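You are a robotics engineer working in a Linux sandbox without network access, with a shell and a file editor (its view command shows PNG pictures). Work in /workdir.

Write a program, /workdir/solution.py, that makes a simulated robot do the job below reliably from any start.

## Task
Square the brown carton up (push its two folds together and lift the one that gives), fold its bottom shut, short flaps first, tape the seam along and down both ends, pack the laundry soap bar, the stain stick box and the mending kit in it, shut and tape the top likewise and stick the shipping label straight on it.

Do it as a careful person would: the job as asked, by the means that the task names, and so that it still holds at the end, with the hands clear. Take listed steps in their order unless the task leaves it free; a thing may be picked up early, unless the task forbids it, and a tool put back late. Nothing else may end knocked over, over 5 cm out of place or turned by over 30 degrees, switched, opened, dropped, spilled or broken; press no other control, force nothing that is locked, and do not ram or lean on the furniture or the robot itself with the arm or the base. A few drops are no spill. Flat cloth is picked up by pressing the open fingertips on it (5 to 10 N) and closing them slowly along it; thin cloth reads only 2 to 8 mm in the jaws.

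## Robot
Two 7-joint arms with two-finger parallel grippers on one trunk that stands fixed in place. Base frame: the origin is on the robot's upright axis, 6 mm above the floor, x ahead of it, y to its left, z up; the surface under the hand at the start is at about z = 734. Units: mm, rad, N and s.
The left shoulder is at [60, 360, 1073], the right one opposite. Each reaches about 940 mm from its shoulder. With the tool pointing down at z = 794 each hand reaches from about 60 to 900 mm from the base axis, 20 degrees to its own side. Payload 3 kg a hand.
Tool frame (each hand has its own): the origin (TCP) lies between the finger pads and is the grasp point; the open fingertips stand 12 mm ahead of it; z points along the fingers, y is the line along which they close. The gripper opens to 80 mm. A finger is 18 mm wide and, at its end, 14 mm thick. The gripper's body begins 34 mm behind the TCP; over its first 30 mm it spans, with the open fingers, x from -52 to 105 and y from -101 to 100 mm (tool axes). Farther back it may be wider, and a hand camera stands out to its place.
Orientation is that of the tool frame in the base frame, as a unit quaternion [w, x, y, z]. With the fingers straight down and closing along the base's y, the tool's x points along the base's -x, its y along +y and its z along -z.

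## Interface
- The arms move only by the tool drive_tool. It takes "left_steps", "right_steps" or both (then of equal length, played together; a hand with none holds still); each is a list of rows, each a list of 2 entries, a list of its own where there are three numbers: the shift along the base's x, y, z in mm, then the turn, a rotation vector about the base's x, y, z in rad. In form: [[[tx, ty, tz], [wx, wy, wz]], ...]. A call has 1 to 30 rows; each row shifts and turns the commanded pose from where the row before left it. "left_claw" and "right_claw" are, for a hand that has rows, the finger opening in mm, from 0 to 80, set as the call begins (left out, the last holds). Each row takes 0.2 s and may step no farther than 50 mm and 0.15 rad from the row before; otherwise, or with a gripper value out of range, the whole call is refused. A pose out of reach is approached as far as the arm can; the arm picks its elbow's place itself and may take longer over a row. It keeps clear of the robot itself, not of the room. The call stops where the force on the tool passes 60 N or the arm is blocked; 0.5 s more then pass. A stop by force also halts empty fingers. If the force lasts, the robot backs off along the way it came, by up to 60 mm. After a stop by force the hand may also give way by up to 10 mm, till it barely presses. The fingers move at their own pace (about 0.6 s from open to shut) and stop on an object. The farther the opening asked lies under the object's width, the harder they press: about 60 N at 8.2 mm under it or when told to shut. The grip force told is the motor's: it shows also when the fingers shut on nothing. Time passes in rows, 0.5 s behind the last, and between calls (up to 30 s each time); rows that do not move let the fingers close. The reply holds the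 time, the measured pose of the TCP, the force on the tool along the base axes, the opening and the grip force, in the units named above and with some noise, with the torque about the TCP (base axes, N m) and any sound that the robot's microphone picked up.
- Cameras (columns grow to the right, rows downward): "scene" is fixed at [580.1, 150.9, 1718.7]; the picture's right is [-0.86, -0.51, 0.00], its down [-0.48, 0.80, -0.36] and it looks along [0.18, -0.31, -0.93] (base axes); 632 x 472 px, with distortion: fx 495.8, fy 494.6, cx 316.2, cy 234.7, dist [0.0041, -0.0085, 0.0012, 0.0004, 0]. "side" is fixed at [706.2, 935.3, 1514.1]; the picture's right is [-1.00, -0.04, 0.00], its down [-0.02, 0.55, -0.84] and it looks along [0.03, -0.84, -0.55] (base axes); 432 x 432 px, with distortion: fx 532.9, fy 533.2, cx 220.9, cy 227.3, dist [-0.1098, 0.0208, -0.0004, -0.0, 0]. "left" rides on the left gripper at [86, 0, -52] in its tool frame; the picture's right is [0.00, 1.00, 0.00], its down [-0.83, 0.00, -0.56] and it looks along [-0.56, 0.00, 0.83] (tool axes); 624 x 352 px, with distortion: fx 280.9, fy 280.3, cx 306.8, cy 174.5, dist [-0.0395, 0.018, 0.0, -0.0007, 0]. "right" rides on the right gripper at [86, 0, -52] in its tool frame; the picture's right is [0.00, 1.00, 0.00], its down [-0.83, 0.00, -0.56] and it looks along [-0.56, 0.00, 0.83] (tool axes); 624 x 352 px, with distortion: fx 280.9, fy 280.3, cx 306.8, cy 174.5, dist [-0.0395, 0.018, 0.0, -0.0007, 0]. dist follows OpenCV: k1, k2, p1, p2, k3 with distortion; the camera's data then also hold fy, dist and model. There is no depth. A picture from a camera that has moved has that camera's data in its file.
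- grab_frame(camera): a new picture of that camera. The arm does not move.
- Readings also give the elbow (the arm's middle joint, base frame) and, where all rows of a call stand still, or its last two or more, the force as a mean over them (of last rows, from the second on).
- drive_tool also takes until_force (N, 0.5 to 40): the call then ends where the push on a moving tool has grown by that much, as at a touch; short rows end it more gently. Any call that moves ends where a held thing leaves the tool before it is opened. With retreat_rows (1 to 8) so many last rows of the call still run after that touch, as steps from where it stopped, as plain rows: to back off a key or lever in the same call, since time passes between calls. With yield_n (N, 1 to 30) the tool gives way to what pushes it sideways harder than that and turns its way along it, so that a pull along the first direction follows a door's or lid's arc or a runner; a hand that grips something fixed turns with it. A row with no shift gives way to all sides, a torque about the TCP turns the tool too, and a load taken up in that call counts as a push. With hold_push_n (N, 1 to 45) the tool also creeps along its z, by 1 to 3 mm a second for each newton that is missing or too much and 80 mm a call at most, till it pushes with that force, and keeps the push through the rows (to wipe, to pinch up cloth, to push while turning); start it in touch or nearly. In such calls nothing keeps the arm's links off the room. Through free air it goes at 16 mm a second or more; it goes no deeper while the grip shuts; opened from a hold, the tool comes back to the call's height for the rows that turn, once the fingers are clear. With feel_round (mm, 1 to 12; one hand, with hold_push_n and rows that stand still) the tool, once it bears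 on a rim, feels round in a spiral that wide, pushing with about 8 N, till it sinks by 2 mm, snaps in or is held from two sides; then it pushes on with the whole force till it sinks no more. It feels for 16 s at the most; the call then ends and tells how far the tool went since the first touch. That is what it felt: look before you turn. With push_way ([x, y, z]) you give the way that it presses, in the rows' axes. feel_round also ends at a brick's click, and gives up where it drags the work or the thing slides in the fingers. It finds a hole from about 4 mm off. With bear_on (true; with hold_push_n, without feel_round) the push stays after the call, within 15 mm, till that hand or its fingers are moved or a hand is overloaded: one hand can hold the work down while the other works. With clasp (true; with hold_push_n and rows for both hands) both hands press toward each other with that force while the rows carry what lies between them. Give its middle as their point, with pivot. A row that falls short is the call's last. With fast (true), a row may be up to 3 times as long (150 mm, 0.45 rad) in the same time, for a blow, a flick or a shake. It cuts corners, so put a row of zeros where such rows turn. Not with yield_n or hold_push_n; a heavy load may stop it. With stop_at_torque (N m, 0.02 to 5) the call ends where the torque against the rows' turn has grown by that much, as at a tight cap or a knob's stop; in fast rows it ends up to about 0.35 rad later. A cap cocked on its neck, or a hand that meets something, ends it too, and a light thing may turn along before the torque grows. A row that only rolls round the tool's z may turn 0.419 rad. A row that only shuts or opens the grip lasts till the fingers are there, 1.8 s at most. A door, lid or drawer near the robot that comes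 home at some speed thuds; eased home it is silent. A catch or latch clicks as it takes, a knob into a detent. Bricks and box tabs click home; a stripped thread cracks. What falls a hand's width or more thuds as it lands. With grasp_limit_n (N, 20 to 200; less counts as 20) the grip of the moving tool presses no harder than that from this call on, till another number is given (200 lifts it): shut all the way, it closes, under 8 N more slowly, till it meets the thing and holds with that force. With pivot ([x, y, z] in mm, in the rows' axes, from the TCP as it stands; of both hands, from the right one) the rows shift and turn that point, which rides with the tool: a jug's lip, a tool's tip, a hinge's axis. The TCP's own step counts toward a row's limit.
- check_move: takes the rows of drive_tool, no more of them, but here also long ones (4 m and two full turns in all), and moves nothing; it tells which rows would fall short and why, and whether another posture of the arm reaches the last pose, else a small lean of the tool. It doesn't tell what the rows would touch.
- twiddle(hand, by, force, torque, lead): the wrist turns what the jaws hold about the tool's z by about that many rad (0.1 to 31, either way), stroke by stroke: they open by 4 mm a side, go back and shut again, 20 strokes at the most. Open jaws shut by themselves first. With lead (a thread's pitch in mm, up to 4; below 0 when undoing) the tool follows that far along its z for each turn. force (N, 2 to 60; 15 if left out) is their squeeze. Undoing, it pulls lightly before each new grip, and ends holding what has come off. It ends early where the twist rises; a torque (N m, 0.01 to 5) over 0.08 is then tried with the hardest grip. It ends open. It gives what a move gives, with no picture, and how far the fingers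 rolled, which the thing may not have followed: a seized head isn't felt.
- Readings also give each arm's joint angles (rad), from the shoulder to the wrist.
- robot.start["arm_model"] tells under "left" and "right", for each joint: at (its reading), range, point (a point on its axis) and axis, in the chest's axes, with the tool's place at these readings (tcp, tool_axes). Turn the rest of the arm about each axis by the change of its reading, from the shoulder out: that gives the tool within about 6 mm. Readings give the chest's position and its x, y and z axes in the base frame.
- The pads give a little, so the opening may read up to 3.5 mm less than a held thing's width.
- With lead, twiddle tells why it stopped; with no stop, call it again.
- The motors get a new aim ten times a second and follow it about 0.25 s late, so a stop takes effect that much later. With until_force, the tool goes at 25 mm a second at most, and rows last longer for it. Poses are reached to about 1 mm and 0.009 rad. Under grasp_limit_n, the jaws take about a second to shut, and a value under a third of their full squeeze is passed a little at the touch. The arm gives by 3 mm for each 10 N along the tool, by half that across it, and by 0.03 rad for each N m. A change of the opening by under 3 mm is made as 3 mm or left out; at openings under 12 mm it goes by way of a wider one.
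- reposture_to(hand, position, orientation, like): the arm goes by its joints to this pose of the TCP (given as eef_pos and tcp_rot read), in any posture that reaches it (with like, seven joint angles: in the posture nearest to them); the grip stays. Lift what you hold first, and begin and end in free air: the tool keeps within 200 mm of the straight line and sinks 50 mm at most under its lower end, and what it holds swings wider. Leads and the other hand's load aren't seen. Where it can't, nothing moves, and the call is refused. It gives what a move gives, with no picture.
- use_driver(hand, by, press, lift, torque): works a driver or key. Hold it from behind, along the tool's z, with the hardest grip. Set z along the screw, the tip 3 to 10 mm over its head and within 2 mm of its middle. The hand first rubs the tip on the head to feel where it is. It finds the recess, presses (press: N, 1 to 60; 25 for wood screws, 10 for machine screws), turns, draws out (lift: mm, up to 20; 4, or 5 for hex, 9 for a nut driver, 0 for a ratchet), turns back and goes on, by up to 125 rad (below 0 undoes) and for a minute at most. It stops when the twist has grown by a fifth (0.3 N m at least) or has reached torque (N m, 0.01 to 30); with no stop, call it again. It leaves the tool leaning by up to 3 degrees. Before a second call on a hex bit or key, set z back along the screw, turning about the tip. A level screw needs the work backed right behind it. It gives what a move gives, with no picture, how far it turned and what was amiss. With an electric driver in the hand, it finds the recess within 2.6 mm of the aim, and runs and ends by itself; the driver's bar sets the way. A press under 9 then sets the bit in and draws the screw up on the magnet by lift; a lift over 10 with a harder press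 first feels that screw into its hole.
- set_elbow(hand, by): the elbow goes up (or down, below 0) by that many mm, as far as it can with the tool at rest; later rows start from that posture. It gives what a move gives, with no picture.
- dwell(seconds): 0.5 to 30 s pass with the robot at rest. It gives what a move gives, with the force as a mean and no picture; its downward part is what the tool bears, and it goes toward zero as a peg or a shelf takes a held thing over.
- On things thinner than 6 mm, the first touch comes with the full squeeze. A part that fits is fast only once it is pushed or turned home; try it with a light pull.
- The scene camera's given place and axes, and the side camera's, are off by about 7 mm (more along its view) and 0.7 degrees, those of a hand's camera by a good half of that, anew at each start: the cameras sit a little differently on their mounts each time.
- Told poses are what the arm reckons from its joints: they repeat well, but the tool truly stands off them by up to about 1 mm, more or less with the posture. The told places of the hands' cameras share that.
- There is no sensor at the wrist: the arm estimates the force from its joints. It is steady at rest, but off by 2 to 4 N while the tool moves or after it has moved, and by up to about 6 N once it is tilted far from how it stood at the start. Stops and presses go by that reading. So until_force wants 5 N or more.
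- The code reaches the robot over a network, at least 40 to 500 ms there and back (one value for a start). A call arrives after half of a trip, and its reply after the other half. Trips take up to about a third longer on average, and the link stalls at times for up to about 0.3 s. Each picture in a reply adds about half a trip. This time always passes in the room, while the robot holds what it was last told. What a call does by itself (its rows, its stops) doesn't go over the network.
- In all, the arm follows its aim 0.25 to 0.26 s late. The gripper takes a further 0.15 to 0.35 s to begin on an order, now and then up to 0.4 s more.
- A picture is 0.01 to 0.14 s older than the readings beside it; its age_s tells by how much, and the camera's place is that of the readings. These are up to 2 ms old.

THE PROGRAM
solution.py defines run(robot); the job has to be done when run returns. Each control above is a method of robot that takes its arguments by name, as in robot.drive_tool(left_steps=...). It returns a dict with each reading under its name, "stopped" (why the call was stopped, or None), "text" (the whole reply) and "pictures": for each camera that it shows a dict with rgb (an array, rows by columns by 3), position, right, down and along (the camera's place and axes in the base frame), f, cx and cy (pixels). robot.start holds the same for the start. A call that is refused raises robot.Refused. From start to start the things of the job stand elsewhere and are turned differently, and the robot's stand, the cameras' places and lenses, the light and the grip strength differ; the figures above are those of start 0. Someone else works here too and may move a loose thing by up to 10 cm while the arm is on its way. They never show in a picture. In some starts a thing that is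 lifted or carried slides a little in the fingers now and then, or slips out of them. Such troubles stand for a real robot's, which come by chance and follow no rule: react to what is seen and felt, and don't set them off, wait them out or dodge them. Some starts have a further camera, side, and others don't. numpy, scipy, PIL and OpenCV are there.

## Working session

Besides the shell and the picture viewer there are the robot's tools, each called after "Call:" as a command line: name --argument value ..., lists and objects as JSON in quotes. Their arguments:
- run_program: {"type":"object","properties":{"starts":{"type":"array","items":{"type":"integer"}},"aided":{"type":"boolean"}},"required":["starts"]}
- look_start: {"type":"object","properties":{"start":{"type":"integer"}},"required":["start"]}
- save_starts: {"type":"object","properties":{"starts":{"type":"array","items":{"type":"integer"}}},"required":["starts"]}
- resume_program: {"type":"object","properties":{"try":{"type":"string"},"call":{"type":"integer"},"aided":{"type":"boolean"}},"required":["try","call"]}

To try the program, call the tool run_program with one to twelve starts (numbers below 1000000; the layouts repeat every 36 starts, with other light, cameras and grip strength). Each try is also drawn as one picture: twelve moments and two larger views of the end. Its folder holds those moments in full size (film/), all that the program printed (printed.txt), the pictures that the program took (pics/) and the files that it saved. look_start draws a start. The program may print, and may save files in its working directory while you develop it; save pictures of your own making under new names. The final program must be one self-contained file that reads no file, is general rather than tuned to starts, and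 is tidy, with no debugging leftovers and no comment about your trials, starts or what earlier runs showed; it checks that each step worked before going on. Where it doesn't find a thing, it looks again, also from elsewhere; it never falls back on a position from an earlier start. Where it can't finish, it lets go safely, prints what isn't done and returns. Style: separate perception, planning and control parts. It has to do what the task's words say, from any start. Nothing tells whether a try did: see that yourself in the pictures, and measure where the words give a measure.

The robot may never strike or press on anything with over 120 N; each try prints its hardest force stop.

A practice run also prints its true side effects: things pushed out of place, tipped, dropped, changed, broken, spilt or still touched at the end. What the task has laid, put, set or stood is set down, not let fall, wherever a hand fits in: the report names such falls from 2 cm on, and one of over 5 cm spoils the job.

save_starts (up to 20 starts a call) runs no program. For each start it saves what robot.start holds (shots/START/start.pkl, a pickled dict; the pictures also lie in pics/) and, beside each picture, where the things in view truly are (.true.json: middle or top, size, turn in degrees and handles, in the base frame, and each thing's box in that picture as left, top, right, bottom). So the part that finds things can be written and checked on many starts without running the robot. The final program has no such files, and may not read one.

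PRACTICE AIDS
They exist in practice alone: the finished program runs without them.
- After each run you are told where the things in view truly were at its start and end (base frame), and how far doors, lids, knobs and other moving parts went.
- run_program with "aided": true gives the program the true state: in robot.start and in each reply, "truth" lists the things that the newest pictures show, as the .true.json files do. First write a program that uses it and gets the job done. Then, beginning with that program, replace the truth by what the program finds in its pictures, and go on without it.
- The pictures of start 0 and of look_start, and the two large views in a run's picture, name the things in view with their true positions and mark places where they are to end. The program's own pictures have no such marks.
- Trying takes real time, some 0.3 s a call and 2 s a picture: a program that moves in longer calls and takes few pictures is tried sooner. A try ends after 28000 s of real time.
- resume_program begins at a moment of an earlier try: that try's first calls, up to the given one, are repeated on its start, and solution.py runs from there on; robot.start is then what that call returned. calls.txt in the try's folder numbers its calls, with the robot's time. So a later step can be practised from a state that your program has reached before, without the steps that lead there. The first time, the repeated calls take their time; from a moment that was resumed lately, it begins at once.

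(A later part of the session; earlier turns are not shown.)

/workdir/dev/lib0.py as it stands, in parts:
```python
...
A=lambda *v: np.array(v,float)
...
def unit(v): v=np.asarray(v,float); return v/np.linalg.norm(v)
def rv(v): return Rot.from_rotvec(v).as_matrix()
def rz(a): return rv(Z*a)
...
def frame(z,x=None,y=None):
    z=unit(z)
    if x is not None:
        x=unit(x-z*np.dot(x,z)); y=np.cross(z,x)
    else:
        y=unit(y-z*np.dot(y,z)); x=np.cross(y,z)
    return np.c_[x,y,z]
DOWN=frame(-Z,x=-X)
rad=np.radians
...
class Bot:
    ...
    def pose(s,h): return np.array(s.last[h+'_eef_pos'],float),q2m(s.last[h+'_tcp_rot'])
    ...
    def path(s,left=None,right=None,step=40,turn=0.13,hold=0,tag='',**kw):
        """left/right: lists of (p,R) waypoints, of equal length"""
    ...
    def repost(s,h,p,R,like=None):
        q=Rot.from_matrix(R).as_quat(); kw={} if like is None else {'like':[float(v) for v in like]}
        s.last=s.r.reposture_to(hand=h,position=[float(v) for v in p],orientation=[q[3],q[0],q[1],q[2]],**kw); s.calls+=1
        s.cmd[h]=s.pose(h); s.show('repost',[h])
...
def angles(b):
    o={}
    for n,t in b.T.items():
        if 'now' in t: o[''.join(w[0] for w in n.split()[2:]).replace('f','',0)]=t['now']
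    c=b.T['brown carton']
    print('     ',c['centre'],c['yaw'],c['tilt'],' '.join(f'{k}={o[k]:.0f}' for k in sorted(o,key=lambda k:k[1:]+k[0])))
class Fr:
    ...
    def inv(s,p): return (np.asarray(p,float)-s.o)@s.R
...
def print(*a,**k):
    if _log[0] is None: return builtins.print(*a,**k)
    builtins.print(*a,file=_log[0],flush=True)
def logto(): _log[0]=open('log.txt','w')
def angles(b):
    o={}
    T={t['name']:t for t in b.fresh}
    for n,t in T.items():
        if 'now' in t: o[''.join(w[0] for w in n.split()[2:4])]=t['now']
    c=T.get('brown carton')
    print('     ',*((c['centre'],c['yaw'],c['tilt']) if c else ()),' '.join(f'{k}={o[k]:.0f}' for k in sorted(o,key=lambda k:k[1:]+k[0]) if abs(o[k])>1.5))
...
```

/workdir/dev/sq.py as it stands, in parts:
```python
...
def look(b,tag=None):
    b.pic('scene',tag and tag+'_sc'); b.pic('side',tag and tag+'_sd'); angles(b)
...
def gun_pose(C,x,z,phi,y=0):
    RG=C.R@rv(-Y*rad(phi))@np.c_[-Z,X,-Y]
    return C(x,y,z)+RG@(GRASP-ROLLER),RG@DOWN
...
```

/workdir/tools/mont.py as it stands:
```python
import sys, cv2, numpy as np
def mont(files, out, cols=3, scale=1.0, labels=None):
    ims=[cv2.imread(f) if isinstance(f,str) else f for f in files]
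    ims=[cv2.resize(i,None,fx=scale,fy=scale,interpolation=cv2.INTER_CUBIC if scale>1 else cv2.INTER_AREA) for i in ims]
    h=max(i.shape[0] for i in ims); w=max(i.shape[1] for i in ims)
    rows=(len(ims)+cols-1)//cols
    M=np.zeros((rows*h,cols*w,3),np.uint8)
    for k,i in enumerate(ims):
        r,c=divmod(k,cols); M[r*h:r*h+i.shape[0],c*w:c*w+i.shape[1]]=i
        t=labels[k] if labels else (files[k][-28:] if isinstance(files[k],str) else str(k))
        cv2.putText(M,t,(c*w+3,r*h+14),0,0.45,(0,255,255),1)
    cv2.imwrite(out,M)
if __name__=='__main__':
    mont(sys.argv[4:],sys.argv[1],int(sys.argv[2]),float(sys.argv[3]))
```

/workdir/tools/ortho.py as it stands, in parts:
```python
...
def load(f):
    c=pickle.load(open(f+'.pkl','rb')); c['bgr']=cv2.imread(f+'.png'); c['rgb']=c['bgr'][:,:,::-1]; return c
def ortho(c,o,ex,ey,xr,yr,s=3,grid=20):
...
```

Call:
resume_program --try "runs/013_start2" --call 64 --aided true

```text
start 2: the program ran to its end; ended at 219 s after 20 calls; force stops 0; side effects: pc kit broken; parcel back bottom is still touched; parcel front bottom is still touched; picture: runs/030_start2/film.png
truly, at the start (base frame, mm): brown carton middle [602.0, -132.0, 735.0], turned -84.0 degrees; laundry soap bar middle [576.0, 73.0, 750.0], turned 175.0 degrees; brown carton inside top [557.0, -137.0, 821.0], turned -84.0 degrees; stain stick box middle [439.0, 116.0, 751.0], turned -74.0 degrees; mending kit middle [608.0, 188.0, 747.0], turned -167.0 degrees; shipping label middle [728.0, 148.0, 808.0], turned -100.0 degrees; brown carton back wall middle [618.0, -301.0, 744.0], turned to 178.0 degrees (shut 90.0, open 0.0); brown carton back top flap middle [712.0, -292.0, 744.0], turned to 0.0 degrees (shut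 90.0, open 0.0); brown carton right wall middle [622.0, -336.0, 738.0], turned to 2.0 degrees (shut 90.0, open 0.0); brown carton back bottom flap middle [525.0, -310.0, 744.0], turned to 0.0 degrees (shut 90.0, open 0.0); brown carton right top flap middle [711.0, -327.0, 738.0], turned to -0.0 degrees (shut 90.0, open 0.0); brown carton right bottom flap middle [532.0, -345.0, 738.0], turned to -0.0 degrees (shut 90.0, open 0.0); brown carton left wall middle [598.0, -97.0, 741.0], turned to 2.0 degrees (shut 90.0, open 0.0); brown carton front top flap middle [695.0, -123.0, 735.0], turned to 0.0 degrees (shut 90.0, open 0.0); brown carton left top flap middle [688.0, -88.0, 741.0], turned to 0.0 degrees (shut 90.0, open 0.0); brown carton front bottom flap middle [508.0, -141.0, 735.0], turned to 0.0 degrees (shut 90.0, open 0.0)
truly, at the end (base frame, mm): brown carton middle [568.0, -61.0, 869.0], turned -180.0 degrees; laundry soap bar middle [480.0, 331.0, 750.0], turned 180.0 degrees; brown carton inside top [569.0, -148.0, 914.0], turned -180.0 degrees; stain stick box middle [451.0, 420.0, 751.0], turned 0.0 degrees; mending kit middle [621.0, 380.0, 747.0], turned -180.0 degrees; shipping label middle [728.0, 148.0, 808.0], turned -100.0 degrees; brown carton front bottom flap middle [568.0, -66.0, 963.0], turned to 6.6 degrees (shut 90.0, open 0.0); brown carton back bottom flap middle [569.0, -230.0, 963.0], turned to 6.6 degrees (shut 90.0, open 0.0); brown carton back wall middle [569.0, -235.0, 869.0], turned to 90.1 degrees (shut 90.0, open 0.0); brown carton left bottom flap middle [650.0, -148.0, 932.0], turned to 68.0 degrees (shut 90.0, open 0.0); brown carton right bottom flap middle [487.0, -148.0, 932.0], turned to 69.0 degrees (shut 90.0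, open 0.0); brown carton left wall middle [690.0, -148.0, 869.0], turned to 89.9 degrees (shut 90.0, open 0.0); brown carton right wall middle [447.0, -149.0, 869.0], turned to 89.9 degrees (shut 90.0, open 0.0); brown carton front top flap middle [568.0, -62.0, 775.0], turned to 0.7 degrees (shut 90.0, open 0.0); brown carton back top flap middle [569.0, -234.0, 775.0], turned to 0.6 degrees (shut 90.0, open 0.0); brown carton left top flap middle [690.0, -148.0, 779.0], turned to -0.0 degrees (shut 90.0, open 0.0)
truly, parts that move: brown carton back wall turns from 90 (shut) to 0 (open) degrees: 178 at the start, 45 to 178 on the way, 90.1 at the end; brown carton back top flap turns from 90 (shut) to 0 (open) degrees: 0 at the start, 0 to 2.9 on the way, 0.6 at the end; brown carton right wall turns from 90 (shut) to 0 (open) degrees: 2 at the start, 2 to 135 on the way, 89.9 at the end; brown carton back bottom flap turns from 90 (shut) to 0 (open) degrees: 0 at the start, -1 to 6.6 on the way, 6.6 at the end; brown carton right top flap turns from 90 (shut) to 0 (open) degrees: -0 at the start, -0 to -0 on the way, 0 at the end; brown carton right bottom flap turns from 90 (shut) to 0 (open) degrees: -0 at the start, -0 to 129 on the way, 69 at the end; brown carton left wall turns from 90 (shut) to 0 (open) degrees: 2 at the start, 2 to 135 on the way, 89.9 at the end; brown carton front top flap turns from 90 (shut) to 0 (open) degrees: 0 at the start, 0 to 0.7 on the way, 0.7 at the end
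```

View /workdir/start0/pics/000_scene.png

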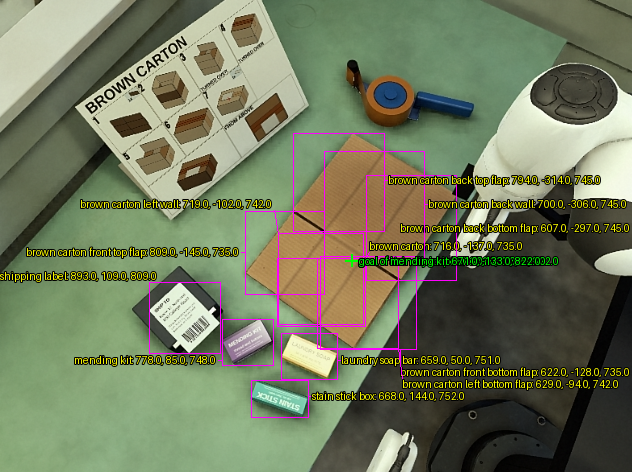

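```bash
cd /workdir && cat $(./last)/log.txt && python3 tools/mont.py v/a.png 2 1 $(./last)/in.png $(./last)/c_sc.png
```

```text
      [553.0, -148.0, 869.0] -81.0 90 lb=68 rb=69 bw=92 lw=88 rw=88
      [553.0, -148.0, 869.0] -81.0 90 lb=68 rb=69 bw=92 lw=88 rw=88
[5]  t=191.4 |l 615,110,1086 e -0.1,0.3,1.0 F -0.6,-1.9,-2.4 g80 |r 693,-378,1084 e 1.2,0.0,-0.6 F -1.0,0.1,1.9 g80 
      [553.0, -148.0, 869.0] -81.0 90 lb=68 rb=69 bw=92 lw=88 rw=88
[6]  t=195.7 |l 552,-150,991 e -1.4,-0.3,0.7 F -0.3,-0.5,-1.8 g59 
[7]  t=200.1 |l 552,-150,991 e -1.5,0.1,0.7 F -0.8,-0.5,-0.6 g3 
[8]  t=205.7 |l 569,-63,991 e -0.7,-0.1,0.2 F -0.5,-0.7,-1.6 g3 
      [571.0, -63.0, 870.0] -180.0 90 lb=68 rb=69 bw=92 lw=88 rw=88
[9]  t=207.4 |l 569,-64,991 e -0.8,-0.6,0.4 F -0.2,-0.7,-1.0 g40 
[10]  t=208.4 |l 569,-63,1062 e -1.0,0.1,0.5 F 0.2,-1.0,-2.0 g40 
   SHORT left [-15.9  26.3  -1.3] 0.94,1.10,-0.98,0.53,0.98,1.95,0.54 left hand would fall short: row 1 (row 1: the arm is stretched; short by 30.0 mm and 0.0 rad; no clear posture reaches the last pose from here; it does with the tool turned by [-0.506, 0.0, 0.14] rad about the base axes)
[12]  t=209.8 |l 608,-121,1062 e 0.0,0.0,0.0 F 0.4,0.0,-3.0 g40 
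[14]  t=213.3 |l 567,15,1062 e -2.4,-1.5,1.2 F -0.2,-2.0,-0.7 g60 |r 571,-313,1062 e -0.1,-1.4,0.7 F -0.4,-0.1,1.5 g60 
      [571.0, -63.0, 869.0] -180.0 90 lb=68 rb=69 bw=92 lw=88 rw=88
[15]  t=214.5 |l 568,-48,1002 e -1.9,-1.6,0.6 F -0.1,0.6,-1.0 g60 |r 570,-250,1002 e -0.3,-0.9,0.0 F -2.4,-3.5,-0.1 g60 
      [571.0, -62.0, 869.0] -180.0 90 lb=68 rb=69 bw=92 lw=88 rw=88
[16]  t=216.1 |l 568,-54,1002 e -1.7,-0.9,1.1 F -1.7,2.3,-0.8 g60 |r 570,-243,1001 e -0.2,-1.0,0.5 F 0.3,-3.2,1.4 g60 
      [569.0, -62.0, 869.0] -180.0 90 bb=6 fb=5 lb=68 rb=69 bw=90 lw=90 rw=90
[17]  t=217.6 |l 570,-56,1002 e 0.2,3.7,1.8 F -0.8,13.3,0.1 g60 |r 571,-242,1002 e 0.5,-6.3,1.6 F -1.2,-15.3,2.5 g60 
      [568.0, -62.0, 869.0] -180.0 90 bb=6 fb=6 lb=68 rb=69 bw=90 lw=90 rw=90
[18]  t=219.2 |l 572,-55,1002 e 2.4,10.4,2.3 F -1.0,25.2,2.3 g60 |r 572,-241,1003 e 1.6,-11.6,2.7 F -0.6,-25.2,4.8 g60 
      [568.0, -61.0, 869.0] -180.0 90 bb=7 fb=7 lb=68 rb=69 bw=90 lw=90 rw=90
      [568.0, -61.0, 869.0] -180.0 90 bb=7 fb=7 lb=68 rb=69 bw=90 lw=90 rw=90
```

View /workdir/v/a.png

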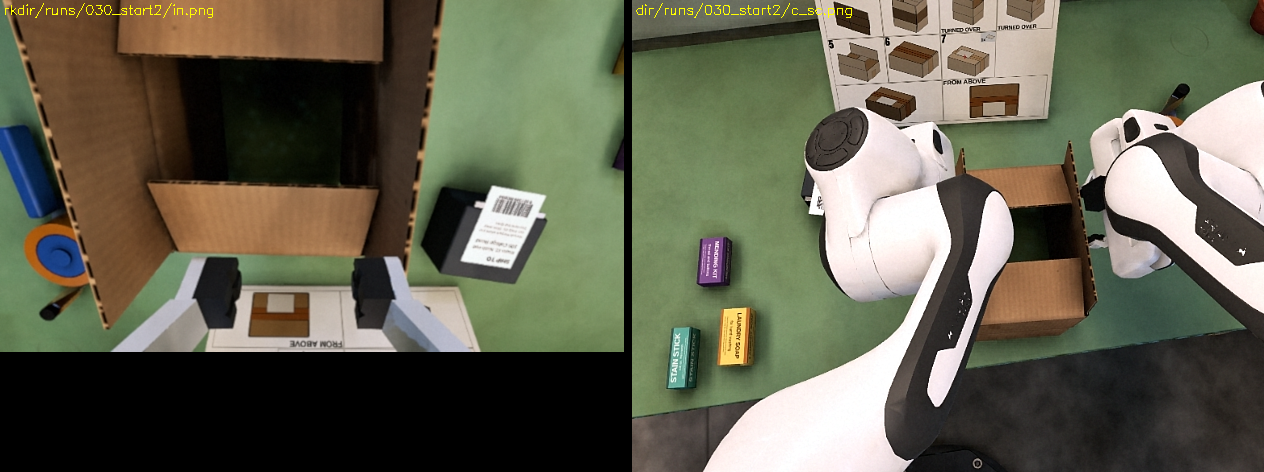

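```bash
cd /workdir
ls shots/0 shots/0/pics; python3 - <<'E'
import json,glob,pickle,numpy as np
for s in range(36):
    T={}
    for f in glob.glob(f'shots/{s}/pics/*.true.json'):
        d=json.load(open(f)); d=d.get('things',d) if isinstance(d,dict) else d
        for t in d: T[t['name']]=t
    st=pickle.load(open(f'shots/{s}/start.pkl','rb'))
    def g(n):
        t=T.get(n)
        if not t: return '-'
        c=t.get('centre') or t.get('top'); return f"{c[0]:.0f},{c[1]:.0f},{t.get('yaw',0):.0f}"
    print(s,'C',g('brown carton'),'G',g('blue tape gun'),'L',g('shipping label'),'B',g('leaflet'),'so',g('laundry soap bar'),'st',g('stain stick box'),'k',g('mending kit'),len(st['pictures']),[n for n in T if not n.startswith(('brown','blue t','ship','leaf','laund','stain','mend','label'))])
E
```

```text
shots/0:
pics
start.pkl

shots/0/pics:
000_left.json
000_left.png
000_left.true.json
000_right.json
000_right.png
000_right.true.json
000_scene.json
000_scene.png
000_scene.true.json
000_side.json
000_side.png
000_side.true.json
0 C 716,-137,-95 G - L 893,109,-104 B - so 659,50,-174 st 668,144,12 k 778,85,-120 4 []
1 C 583,7,-93 G - L 675,251,-109 B - so 420,140,-88 st 450,238,16 k 571,213,-86 4 []
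2 C 602,-132,-84 G - L 728,148,-100 B - so 576,73,175 st 439,116,-74 k 608,188,-167 4 []
3 C 733,-156,-93 G - L 920,140,-70 B - so 771,35,-1 st 643,35,3 k 716,131,-55 4 []
4 C 639,-221,-103 G - L 759,27,-103 B - so 577,-14,161 st 554,94,159 k 661,114,-93 4 []
5 C 677,-107,-87 G - L 794,155,-87 B - so 543,58,34 st 539,174,-4 k 695,101,112 4 []
6 C 725,-70,-94 G 717,-507,6 L 873,175,-94 B - so 719,110,167 st 627,218,-135 k 769,202,-94 4 []
7 C 540,-236,-87 G - L 791,-1,-83 B - so 470,-1,158 st 527,77,177 k 616,-24,-24 4 []
8 C 600,-112,-70 G - L 736,168,-90 B - so 608,75,-8 st 502,192,-120 k 597,182,-89 4 []
9 C 779,-244,-98 G - L 837,18,-95 B - so 642,-48,124 st 631,48,-7 k 745,-24,-82 4 []
10 C 715,-168,-89 G - L 812,120,-88 B - so 786,20,3 st 601,137,2 k 624,56,157 4 []
11 C 604,-43,-86 G - L 716,220,-86 B - so 576,127,-13 st 504,231,4 k 605,246,79 4 []
12 C 586,-161,-88 G 740,-563,-5 L 822,67,-123 B - so 570,41,176 st 598,118,0 k 676,28,-102 4 []
13 C 670,-179,-95 G - L 820,65,-95 B - so 606,26,-5 st 612,106,-5 k 717,93,-95 4 []
14 C 743,-250,-90 G - L 778,-14,-79 B - so 557,-25,-143 st 537,91,8 k 669,89,-93 4 []
15 C 635,-206,-88 G - L 888,22,-99 B - so 648,-24,-178 st 609,71,-8 k 758,3,-88 4 []
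16 C 715,-144,-78 G 815,-531,16 L 852,167,-84 B - so 643,62,47 st 641,171,6 k 746,176,-84 4 []
17 C 715,-206,-91 G - L 851,14,-72 B - so 643,-35,-176 st 560,68,-13 k 737,10,-88 4 []
18 C 677,-153,-90 G 704,-589,10 L 805,102,-90 B - so 595,46,0 st 595,126,0 k 703,74,86 4 []
19 C 691,-92,-96 G 668,-528,4 L 847,147,-96 B - so 641,93,-50 st 641,195,-6 k 745,179,-96 4 []
20 C 647,-159,-111 G - L 764,94,-108 B - so 532,41,91 st 518,137,0 k 644,127,-11 4 []
21 C 631,-192,-100 G - L 747,76,-80 B - so 496,2,-180 st 488,76,-10 k 629,-2,115 4 []
22 C 626,-76,-76 G - L 714,144,-81 B - so 471,73,-154 st 473,149,6 k 603,148,-82 4 []
23 C 722,-30,-89 G 871,-404,-10 L 902,270,-90 B - so 685,180,99 st 727,282,25 k 770,171,-107 4 []
24 C 571,-205,-93 G - L 750,14,-87 B - so 557,-5,-17 st 544,100,17 k 665,39,-92 4 []
25 C 630,7,-85 G 675,-357,30 L 766,282,-67 B - so 494,198,176 st 582,287,175 k 612,192,-120 4 []
26 C 672,-69,-99 G 727,-460,2 L 870,145,-96 B - so 589,137,-122 st 619,234,-3 k 777,165,-111 4 []
27 C 697,-184,-102 G - L 846,103,-77 B - so 598,45,-77 st 773,-9,173 k 715,87,-87 4 []
28 C 724,-103,-95 G - L 800,126,-101 B - so 517,73,4 st 634,93,-5 k 662,188,94 4 []
29 C 700,-164,-97 G - L 837,80,-71 B - so 525,24,167 st 600,136,51 k 702,60,-116 4 []
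30 C 711,-152,-92 G - L 923,127,-78 B - so 844,24,-6 st 646,148,-60 k 747,41,-99 4 []
31 C 528,-252,-76 G - L 723,-15,-98 B - so 588,-69,-5 st 530,29,-50 k 633,20,-83 4 []
32 C 676,-125,-88 G - L 872,177,-120 B - so 586,95,59 st 613,233,38 k 719,127,-109 4 []
33 C 562,-158,-85 G 652,-605,6 L 842,82,-95 B - so 545,27,19 st 531,114,163 k 725,34,-87 4 []
34 C 663,-71,-74 G - L 748,177,-82 B - so 528,94,172 st 508,173,2 k 644,177,-53 4 []
35 C 661,-124,-84 G - L 764,144,-84 B - so 561,67,6 st 553,147,6 k 658,153,-84 4 []
```

```bash
cd /workdir && cat > tools/top.py <<'E'
import sys; sys.path.insert(0,'/workdir/tools')
from ortho import *
from mont import mont
def top(s,cam='scene',sc=0.28):
    st=pickle.load(open(f'/workdir/shots/{s}/start.pkl','rb')); c=st['pictures'][cam]
    return ortho(c,A(0,0,740),-Y,-X,(-550,850),(-1200,-300),s=sc,grid=200)
if __name__=='__main__':
    S=[int(a) for a in sys.argv[2:]]
    mont([top(s,sys.argv[1]) for s in S],'/workdir/v/a.png',4,1.0,[str(s) for s in S])
E
python3 tools/top.py scene 0 1 3 4 5 6 7 9 10 14 15 16 17 20 23 27 28 30 31 34
```

```text
(no output)
```

View /workdir/v/a.png

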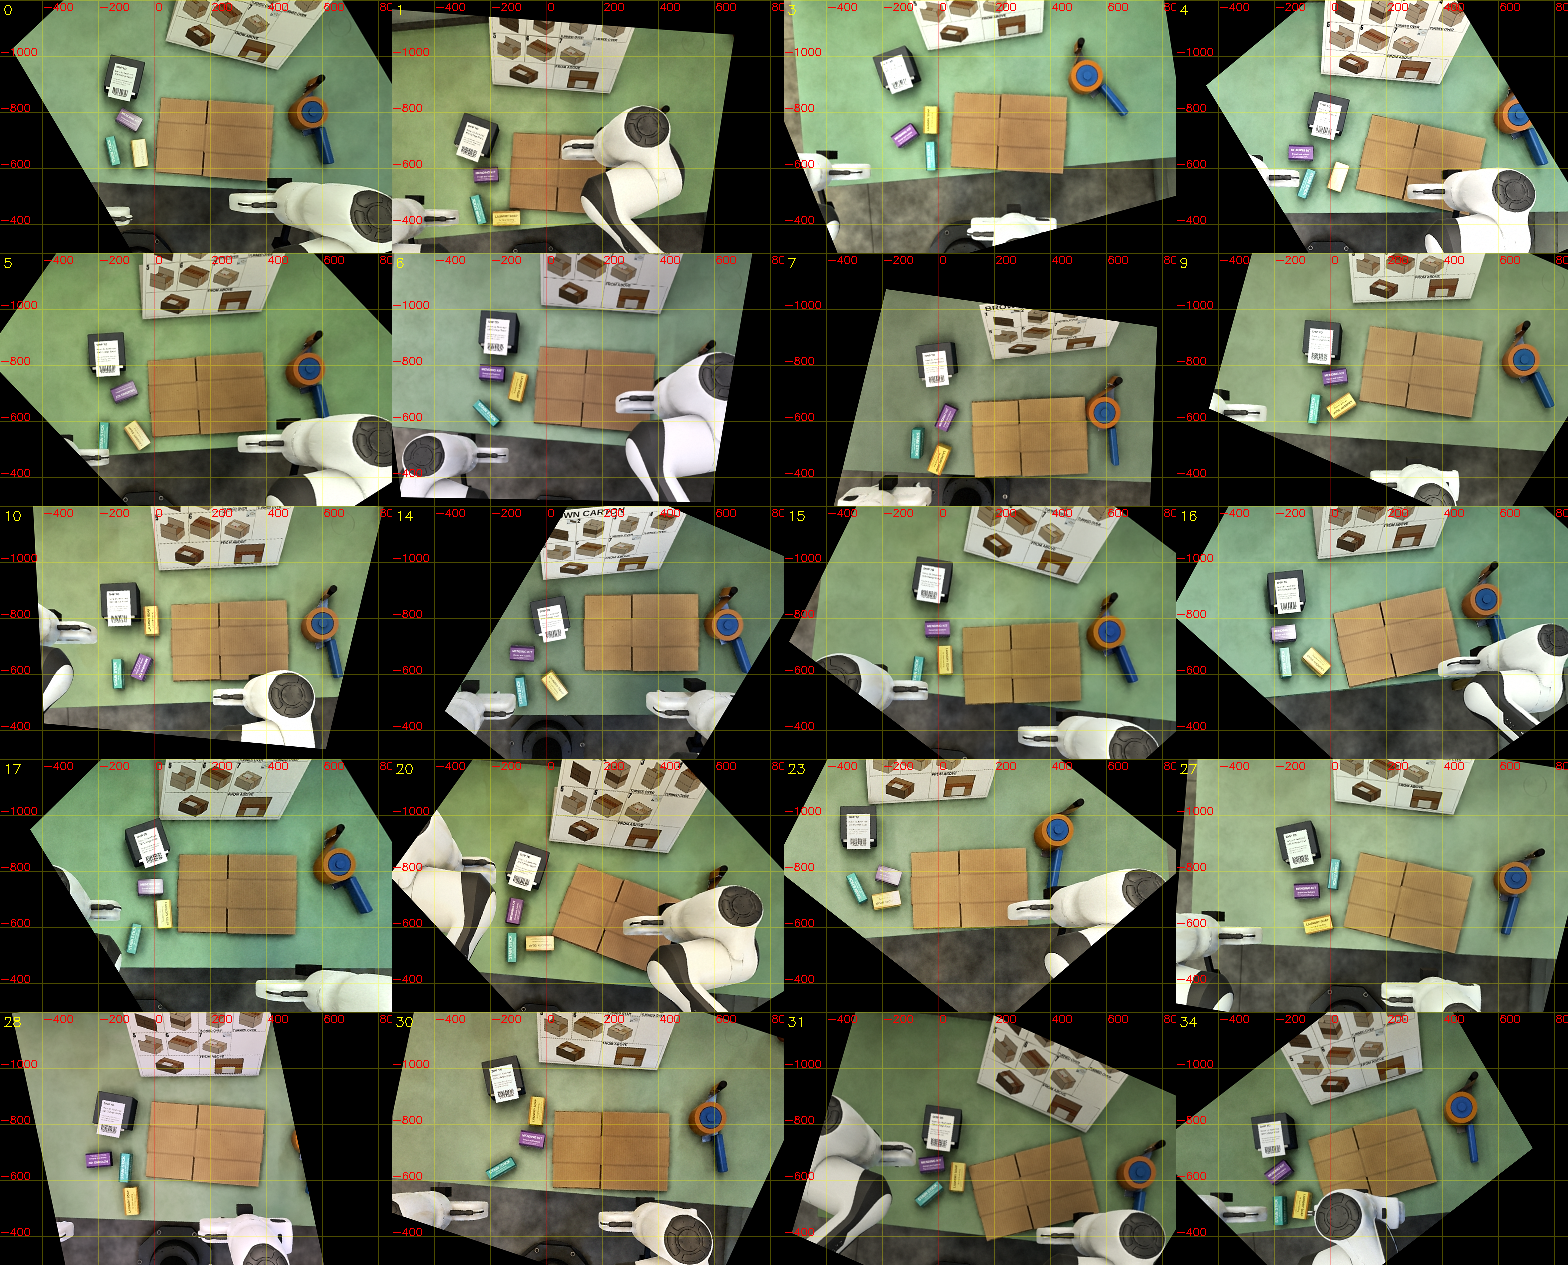

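```bash
cd /workdir && cat > dev/bkin.py <<'E'
import sys; sys.path.insert(0,'/workdir/dev')
from lib0 import *
class Arm:
    def __init__(s,start,h):
        m=start['arm_model'][h]; o=np.array(start['chest position'])
        s.q0=np.array(m['at']); s.lo,s.hi=np.array(m['range']).T; s.P=np.array(m['point'])+o; s.Ax=np.array([unit(a) for a in m['axis']])
        s.tcp=np.array(m['tcp'])+o; s.R0=np.array(m['tool_axes']).T
        s.K=np.array([np.cross(np.eye(3),a) for a in s.Ax]); s.K2=s.K@s.K
    def fk(s,q):
        n=len(q); R=np.tile(np.eye(3),(n,1,1)); t=np.zeros((n,3)); P=np.empty((n,7,3)); Ax=np.empty((n,7,3))
        for i in range(7):
            P[:,i]=R@s.P[i]+t; Ax[:,i]=R@s.Ax[i]; a=(q[:,i]-s.q0[i])[:,None,None]
            R=R@(np.eye(3)+np.sin(a)*s.K[i]+(1-np.cos(a))*s.K2[i]); t=P[:,i]-R@s.P[i]
        return R@s.tcp+t,R@s.R0,P,Ax
    def ik(s,p,R,q,it=40):
        mid=(s.lo+s.hi)/2; half=(s.hi-s.lo)/2
        for k in range(it+1):
            t,Q,P,Ax=s.fk(q); e=np.c_[(p-t)/300,Rot.from_matrix(R@Q.transpose(0,2,1)).as_rotvec()]
            if k==it: return q,300*np.linalg.norm(e,axis=1)
            Jt=np.concatenate([np.cross(Ax,t[:,None]-P)/300,Ax],2); J=Jt.transpose(0,2,1)
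            u=(q-mid)/half; g=-(.4*u**7+.02*(q-s.q0)*A(1,1,1,0,0,0,0))*(k<it-5)
            d=g+(Jt@np.linalg.solve(J@Jt+2e-3*np.eye(6),e[...,None]-J@g[...,None]))[...,0]
            q=np.clip(q+d/np.maximum(1,np.abs(d).max(1,keepdims=True)/.35),s.lo+.02,s.hi-.02)
    def margin(s,q):
        lo=s.lo.copy(); lo[3]=.45
        return np.minimum(q-lo,s.hi-q).min(1)
E
cat > /tmp/s1.py <<'E'
import sys,time; sys.path.insert(0,'/workdir/dev')
from bkin import *
exec(open('/workdir/dev/sq.py').read())
S=pickle.load(open('/workdir/shots/2/start.pkl','rb')); R_=Arm(S,'right'); L_=Arm(S,'left')
print(R_.P,R_.tcp,R_.q0,L_.lo,L_.hi)
xs=[520,560,600,640,680,720,760]; ths=[0,15,30,45,60,75,90,105]
for beta in (0,20):
  for y in (-100,-200,-320):
    Cs=[Fr(A(x,y,735),rz(-rad(t))) for t in ths for x in xs]
    q=np.tile(R_.q0,(len(Cs),1)); m=np.full(len(Cs),9.); t0=time.time()
    for i,k in enumerate([(100,300,0),(150,230,0),(135,132,0),(124,196,20),(0,196,35),(-127,196,40),(-135,130,58),(-160,230,30)]):
        P=[gun_pose(C,*k) for C in Cs]
        q,e=R_.ik(np.array([p[0] for p in P]),np.array([p[1]@rv(-Y*rad(beta)) for p in P]),q,60 if i==0 else 25)
        if i: m=np.minimum(m,np.where(e>3,-e/100,R_.margin(q)))
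    print('beta',beta,'y',y,xs,round(time.time()-t0,2))
    for t,r in zip(ths,m.reshape(len(ths),-1)): print('  ',t,' '.join(f'{v:5.2f}' for v in r))
print((DOWN@rv(-Y*rad(20)))[:,2])
E
python3 /tmp/s1.py
```

```text
[[  60.1 -360.  1072.9]
 [  60.1 -360.  1072.9]
 [ 112.1 -354.2 1384.5]
 [ 191.9 -338.3 1370.9]
 [ 542.  -267.  1207.9]
 [ 542.  -267.  1207.9]
 [ 628.2 -249.1 1100.9]] [ 628.2 -249.1 1000.9] [ 0.1  0.2  0.1  2.  -0.   0.9  0.2] [-2.9 -1.7 -2.9  0.1 -2.9 -0.6 -3.6] [2.9 1.7 2.9 3.  2.9 3.1 2.1]
beta 0 y -100 [520, 560, 600, 640, 680, 720, 760] 0.16
   0 -1.19 -0.27  0.09  0.21 -0.02 -14.69 -0.85
   15 -0.69 -0.12  0.09  0.19  0.30  0.39 -0.25
   30 -1.04 -0.65 -0.29  0.03  0.12  0.20  0.27
   45 -2.36 -1.95 -1.58 -1.23 -0.93 -0.69 -0.47
   60 -2.97 -2.68 -2.42 -2.18 -1.97 -1.78 -1.61
   75 -1.02 -1.04 -0.85 -2.44 -2.92 -2.81 -2.71
   90 -0.89 -0.99 -1.06 -1.21 -1.31 -3.10 -3.12
   105  0.12  0.22  0.33  0.44  0.40  0.25 -0.28
beta 0 y -200 [520, 560, 600, 640, 680, 720, 760] 0.15
   0 -1.06 -0.28  0.09  0.21 -0.02 -0.41 -0.85
   15 -2.36 -1.37 -0.37  0.08  0.20  0.32 -0.26
   30 -1.17 -0.49  0.04  0.14  0.24  0.36  0.47
   45 -1.80 -1.39 -1.04 -0.73 -0.46 -0.21  0.02
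   60 -3.05 -2.62 -2.25 -1.91 -1.59 -1.28 -1.07
   75 -1.92 -3.24 -3.00 -2.78 -2.59 -2.43 -2.29
   90 -0.91 -0.92 -0.94 -0.90 -0.95 -2.71 -2.65
   105  0.03  0.15  0.16  0.15  0.14  0.14  0.14
beta 0 y -320 [520, 560, 600, 640, 680, 720, 760] 0.14
   0  0.06  0.15  0.24  0.34 -0.18 -0.60 -0.99
   15 -3.18 -0.87 -0.16  0.11  0.22 -6.62 -0.52
   30 -11.19 -4.19 -0.83  0.02  0.14  0.26  0.32
   45 -1.78 -0.79 -0.06  0.12  0.19  0.24  0.28
   60 -2.15 -1.71 -1.42 -1.16 -0.93 -0.72 -0.53
   75 -2.16 -2.93 -2.60 -2.31 -2.03 -1.74 -1.70
   90 -1.73 -3.46 -3.29 -3.11 -2.96 -2.83 -2.73
   105 -1.19 -1.02 -0.89 -0.78 -0.66 -0.62 -0.56
beta 20 y -100 [520, 560, 600, 640, 680, 720, 760] 0.15
   0 -1.16 -1.15 -0.37  0.07 -0.15 -0.52 -0.94
   15 -1.22 -0.58 -0.16  0.08  0.18  0.20 -11.65
   30 -0.21 -0.42 -0.66 -0.97 -1.20 -0.94 -0.70
   45  0.08  0.05 -0.27 -2.94 -2.63 -2.37 -0.27
   60  0.23  0.10 -3.92 -4.09 -0.11  0.17  0.16
   75 -0.71 -0.63 -0.60 -4.78 -0.91 -1.39 -1.32
   90 -2.90 -2.98 -2.63 -2.11 -1.90 -1.98 -1.82
   105  0.20  0.31  0.43  0.34 -0.15 -0.39 -0.70
beta 20 y -200 [520, 560, 600, 640, 680, 720, 760] 0.16
   0 -3.07 -3.36 -1.11 -0.11 -0.11 -0.51 -0.92
   15 -3.54 -1.86 -0.85 -0.11  0.11  0.17 -12.22
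   30 -0.65 -1.42 -1.07 -0.72 -0.42 -0.17  0.03
   45  0.05 -0.06 -0.21 -0.34 -0.51 -1.77 -1.56
   60  0.19  0.12  0.09 -1.19 -3.30 -0.83  0.06
   75  0.09  0.13  0.11 -4.25 -3.15  0.16  0.12
   90 -1.05 -1.05 -1.13 -1.35 -1.83 -2.09 -1.59
   105  0.16  0.27  0.36  0.34  0.33  0.35  0.07
beta 20 y -320 [520, 560, 600, 640, 680, 720, 760] 0.15
   0 -1.02 -0.60 -0.05  0.11 -0.25 -0.68 -1.06
   15 -2.85 -3.22 -3.61 -0.74  0.04 -0.16 -0.55
   30 -9.32 -3.20 -1.15 -0.28  0.09  0.20  0.04
   45 -0.32 -0.77 -1.32 -1.21 -0.98 -0.78 -0.62
   60  0.07  0.04 -0.05 -0.13 -0.20 -2.29 -2.13
   75  0.24  0.18  0.14 -0.58 -3.70 -2.65  0.10
   90  0.07  0.09  0.09 -0.07 -4.44 -0.10 -0.40
   105  0.19  0.20  0.21  0.22  0.23 -0.34  0.11
[ 0.3  0.  -0.9]
```

```bash
cd /workdir
python3 tools/mont.py v/a.png 3 0.8 $(for s in 3 7 17 28 31 10; do echo shots/$s/pics/000_left.png; done) $(for s in 3 7 17 28 31 10; do echo shots/$s/pics/000_right.png; done)
```

```text
(no output)
```

View /workdir/v/a.png

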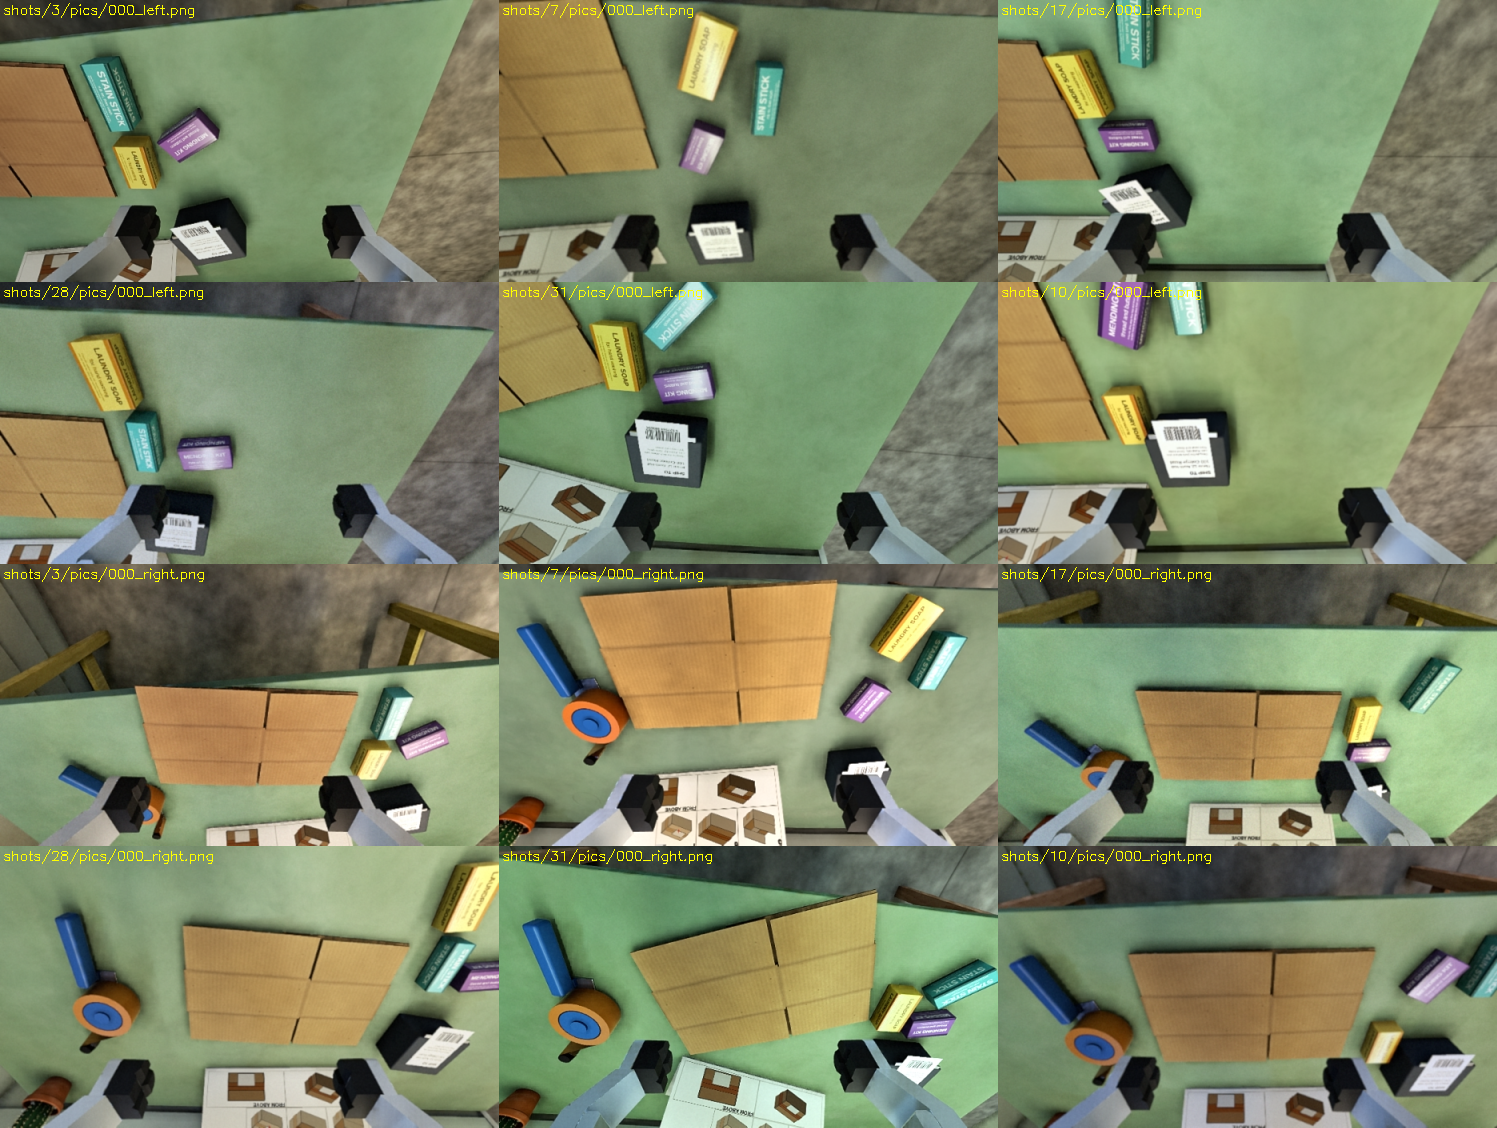

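```bash
cd /workdir && cat >> dev/sq.py <<'E'
def cl(C,s,x,z,half,alpha,tilt):
    R0=rv(Y*rad(alpha))@frame(A(0,-s,0),x=Z); Rt=R0@rv(Y*rad(-tilt)); e=8*np.sign(tilt)
    return C(A(x,s*half,z)+e*(R0[:,0]-Rt[:,0])-12*Rt[:,2]),C.R@Rt
E
cat > /tmp/s2.py <<'E'
import sys,time; sys.path.insert(0,'/workdir/dev')
from bkin import *
exec(open('/workdir/dev/sq.py').read())
S=pickle.load(open('/workdir/shots/2/start.pkl','rb')); R_=Arm(S,'right'); L_=Arm(S,'left')
xs=[560,640,720]; ths=[0,15,30]; ys=[-50,-180,-320]
Cs=[Fr(A(x,y,735),rz(-rad(t))) for t in ths for x in xs for y in ys]
for d in (1,-1):
  for s,M in ((1,L_),(-1,R_)):
    q=np.tile(M.q0,(len(Cs),1)); m=np.full(len(Cs),9.)
    for i,k in enumerate([(0,300,150,0,60),(0,79,89,0,25),(0,200,89,0,0),(0,200,89,60*d,0),(0,200,89,120*d,0),(0,200,89,180*d,0),(0,110,89,180*d,-30),(0,300,150,180*d,-70)]):
        P=[cl(C,s,*k) for C in Cs]
        q,e=M.ik(np.array([p[0] for p in P]),np.array([p[1] for p in P]),q,60 if i==0 else 25)
        if i: m=np.minimum(m,np.where(e>3,-e/100,M.margin(q)))
        if i in(1,6): print('     ',q[13])
    print('dir',d,'hand',s)
    for t,r in zip(ths,m.reshape(len(ths),-1)): print('  ',t,' '.join(f'{v:5.2f}' for v in r))
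E
python3 /tmp/s2.py; tail -5 runs/021_start2/calls.txt | cut -c1-200; sed -n 175,183p runs/021_start2/calls.txt | cut -c1-150; tail -8 runs/021_start2/log.txt | cut -c1-250
```

```text
      [0.3 1.  0.1 1.4 1.3 1.1 0.9]
      [ 0.6  1.  -0.3  1.4  1.4  1.3  2.1]
dir 1 hand 1
   0 -5.07 -5.31 -5.92 -7.73 -8.27 -6.61 -7.56 -8.73 -7.66
   15 -6.80 -7.36 -8.82 -6.57 -7.56 -8.75 -7.13 -7.93 -8.56
   30 -5.72 -6.66 -7.95 -6.15 -7.39 -7.91 -6.91 -7.50 -8.24
      [-0.1  0.6 -0.   2.1  1.5  1.1  0.5]
      [-0.   0.5 -0.1  2.2  1.5  1.1  2.1]
dir 1 hand -1
   0 -8.25 -7.40 -4.56 -7.40 -5.79 -5.09 -6.91 -6.19 -5.66
   15 -4.45 -6.81 -5.16 -5.01 -8.35 -6.93 -8.05 -7.30 -6.16
   30 -2.49 -6.89 -6.47 -2.56 -7.08 -8.31 -3.51 -5.07 -8.21
      [0.3 1.  0.1 1.4 1.3 1.1 0.9]
      [ 0.4  0.9  0.1  1.4  1.2  1.1 -2.2]
dir -1 hand 1
   0  0.86  0.95  0.84  0.99  0.88  0.66  0.81  0.68 -0.09
   15  1.01  0.90  0.70  0.84  0.72  0.16  0.58  0.10 -0.62
   30  0.85  0.72  0.28  0.60  0.28 -0.57 -0.40 -0.63 -1.12
      [-0.1  0.6 -0.   2.1  1.5  1.1  0.5]
      [-0.   0.5 -0.1  2.2  1.5  1.1 -2.6]
dir -1 hand -1
   0  0.79  0.78  0.91  1.03  1.02  0.93  0.85  0.84  0.74
   15  0.58  0.58  0.70  0.83  0.84  0.95  0.99  1.00  0.92
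   30  0.39  0.39  0.50  0.63  0.62  0.73  0.73  0.88  1.00
177 448.3 s grab_frame
178 450.9 s drive_tool
179 451.0 s grab_frame
180 455.1 s drive_tool
181 455.1 s grab_frame
175 448.2 s drive_tool
176 448.2 s check_move
177 448.3 s grab_frame
178 450.9 s drive_tool
179 451.0 s grab_frame
180 455.1 s drive_tool
181 455.1 s grab_frame
[6]  t=441.6 |l 569,-79,1003 e 0.0,0.0,0.0 F -1.0,-0.3,-2.1 g60 q 0.5,0.3,0.1,1.9,0.8,0.6,-1.5 
      [572.0, -58.0, 869.0] -179.0 90 bb=90 fb=90 lb=95 rb=94 bw=92 lw=88 rw=88
[7]  t=444.6 |l 360,-124,1031 e 0.0,-0.8,0.7 F 0.6,-1.0,-1.1 g60 q 1.0,0.0,0.0,2.2,-0.2,0.7,1.0 
   SHORT left [-135.7   -2.7   19.7] 0.56,1.07,0.05,0.45,0.22,1.79,-0.47 left hand would fall short: row 1 (row 1: the arm is stretched; short by 136.0 mm and 0.0 rad; no clear posture reaches the last pose from here)
[10]  t=448.2 |l 655,-95,1039 e 0.0,0.0,0.0 F -0.4,-2.1,-1.6 g60 q 0.6,1.1,0.0,0.4,0.2,1.8,-0.5 
{'name': 'shipping label', 'centre': [728.0, 148.0, 808.0], 'size': [76.0, 114.0, 0.0], 'yaw': -100.0, 'tilt': 0, 'foot_top_z': [807.0, 809.0]} None
[12]  t=450.9 |l 697,160,924 e -1.0,-0.5,0.0 F -0.5,-0.7,-2.0 g60 q 0.4,0.7,-0.2,1.4,0.3,1.4,0.1 
[14]  t=455.1 |l 630,166,830 e -0.0,0.2,-0.6 F -1.4,1.2,-0.7 g60 q 1.7,1.4,-1.2,2.2,2.6,0.6,-1.3 
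```

```bash
cd /workdir && cat > dev/e12.py <<'E'
def run(robot):
    logto(); b=Bot(robot); b.q=True; C=Fr(A(571,-145,733),rz(.014))
    def run(L,**kw): b.path(left=[cl(C,1,*p) for p in L],right=[cl(C,-1,*p) for p in L],**kw); angles(b)
    b.path(left=[(A(600,180,1050),None)],tag=None)
    b.repost('left',*cl(C,1,0,330,170,-180,-60),like=[.4,.5,.1,1.6,.6,1.,-2.2])
    b.repost('right',*cl(C,-1,0,330,170,-180,-60),like=[0,.3,-.1,2.,.6,1.,-2.2])
    run([(0,115,125,-180,-30)],left_claw=60,right_claw=60); run([(0,110,95,-180,-30)],step=10); b.q=False
    run([(0,110,84,-180,-30)],step=3,hold=2)
    run([(0,140,84,-180,-30),(0,215,84,-180,0)],step=10,hold=2); look(b,'a')
    run([(0,215,84,-90,0)],hold=2,turn=.08); look(b,'b')
    run([(0,215,84,0,0)],hold=2,turn=.08); look(b,'c')
    run([(0,100,84,0,25)],step=10,hold=2)
    run([(0,60,84,0,25)],step=3,until_force=5)
    z=C.inv(b.pose('left')[0])[2]; print(z)
    run([(0,80,100,0,25)],step=4); run([(0,90,130,0,25),(0,300,200,0,70)]); look(b,'d')
    print([(t['name'],t.get('centre')) for t in b.fresh if 'wall' in t['name']])
E
./mk dev/sq.py dev/e12.py
```

```text
(no output)
```

Call:
resume_program --try "runs/021_start2" --call 181 --aided true

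```text
start 2: the program ran to its end; ended at 491 s after 21 calls; force stops 0; side effects: pc kit broken; picture: runs/031_start2/film.png
truly, at the start (base frame, mm): brown carton middle [602.0, -132.0, 735.0], turned -84.0 degrees; laundry soap bar middle [576.0, 73.0, 750.0], turned 175.0 degrees; brown carton inside top [557.0, -137.0, 821.0], turned -84.0 degrees; stain stick box middle [439.0, 116.0, 751.0], turned -74.0 degrees; mending kit middle [608.0, 188.0, 747.0], turned -167.0 degrees; shipping label middle [728.0, 148.0, 808.0], turned -100.0 degrees; brown carton back wall middle [618.0, -301.0, 744.0], turned to 178.0 degrees (shut 90.0, open 0.0); brown carton back top flap middle [712.0, -292.0, 744.0], turned to 0.0 degrees (shut 90.0, open 0.0); brown carton right wall middle [622.0, -336.0, 738.0], turned to 2.0 degrees (shut 90.0, open 0.0); brown carton back bottom flap middle [525.0, -310.0, 744.0], turned to 0.0 degrees (shut 90.0, open 0.0); brown carton right top flap middle [711.0, -327.0, 738.0], turned to -0.0 degrees (shut 90.0, open 0.0); brown carton right bottom flap middle [532.0, -345.0, 738.0], turned to -0.0 degrees (shut 90.0, open 0.0); brown carton left wall middle [598.0, -97.0, 741.0], turned to 2.0 degrees (shut 90.0, open 0.0); brown carton front top flap middle [695.0, -123.0, 735.0], turned to 0.0 degrees (shut 90.0, open 0.0); brown carton left top flap middle [688.0, -88.0, 741.0], turned to 0.0 degrees (shut 90.0, open 0.0); brown carton front bottom flap middle [508.0, -141.0, 735.0], turned to 0.0 degrees (shut 90.0, open 0.0)
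truly, at the end (base frame, mm): brown carton middle [570.0, -58.0, 785.0], turned 1.0 degrees; laundry soap bar middle [480.0, 331.0, 750.0], turned 180.0 degrees; brown carton inside top [571.0, -145.0, 741.0], turned 1.0 degrees; stain stick box middle [451.0, 420.0, 751.0], turned 0.0 degrees; shipping label middle [728.0, 148.0, 808.0], turned -100.0 degrees; brown carton back top flap middle [577.0, -230.0, 879.0], turned to 1.5 degrees (shut 90.0, open 0.0); brown carton front top flap middle [570.0, -59.0, 879.0], turned to 1.5 degrees (shut 90.0, open 0.0); brown carton back wall middle [577.0, -231.0, 785.0], turned to 91.9 degrees (shut 90.0, open 0.0); brown carton left top flap middle [452.0, -146.0, 875.0], turned to -0.1 degrees (shut 90.0, open 0.0); brown carton right top flap middle [695.0, -143.0, 875.0], turned to 0.1 degrees (shut 90.0, open 0.0); label feeder middle [754.0, 144.0, 770.0], turned -100.0 degrees; brown carton back bottom flap middle [577.0, -188.0, 735.0], turned to 90.2 degrees (shut 90.0, open 0.0); brown carton front bottom flap middle [570.0, -101.0, 735.0], turned to 90.3 degrees (shut 90.0, open 0.0); brown carton left wall middle [452.0, -146.0, 785.0], turned to 88.1 degrees (shut 90.0, open 0.0); brown carton right wall middle [695.0, -143.0, 785.0], turned to 88.1 degrees (shut 90.0, open 0.0); blue tape gun middle [752.0, -485.0, 762.0], turned 3.0 degrees
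truly, parts that move: brown carton back wall turns from 90 (shut) to 0 (open) degrees: 178 at the start, 91.9 to 178 on the way, 91.9 at the end; brown carton back top flap turns from 90 (shut) to 0 (open) degrees: 0 at the start, 0 to 3.2 on the way, 1.5 at the end; brown carton right wall turns from 90 (shut) to 0 (open) degrees: 2 at the start, 2 to 88.1 on the way, 88.1 at the end; brown carton back bottom flap turns from 90 (shut) to 0 (open) degrees: 0 at the start, 0 to 90.3 on the way, 90.2 at the end; brown carton right top flap turns from 90 (shut) to 0 (open) degrees: -0 at the start, -0 to 0.1 on the way, 0.1 at the end; brown carton right bottom flap turns from 90 (shut) to 0 (open) degrees: -0 at the start, -0 to 93.6 on the way, 90.8 at the end; brown carton left wall turns from 90 (shut) to 0 (open) degrees: 2 at the start, 2 to 88.1 on the way, 88.1 at the end; brown carton front top flap turns from 90 (shut) to 0 (open) degrees: 0 at the start, 0 to 3.2 on the way, 1.5 at the end
```

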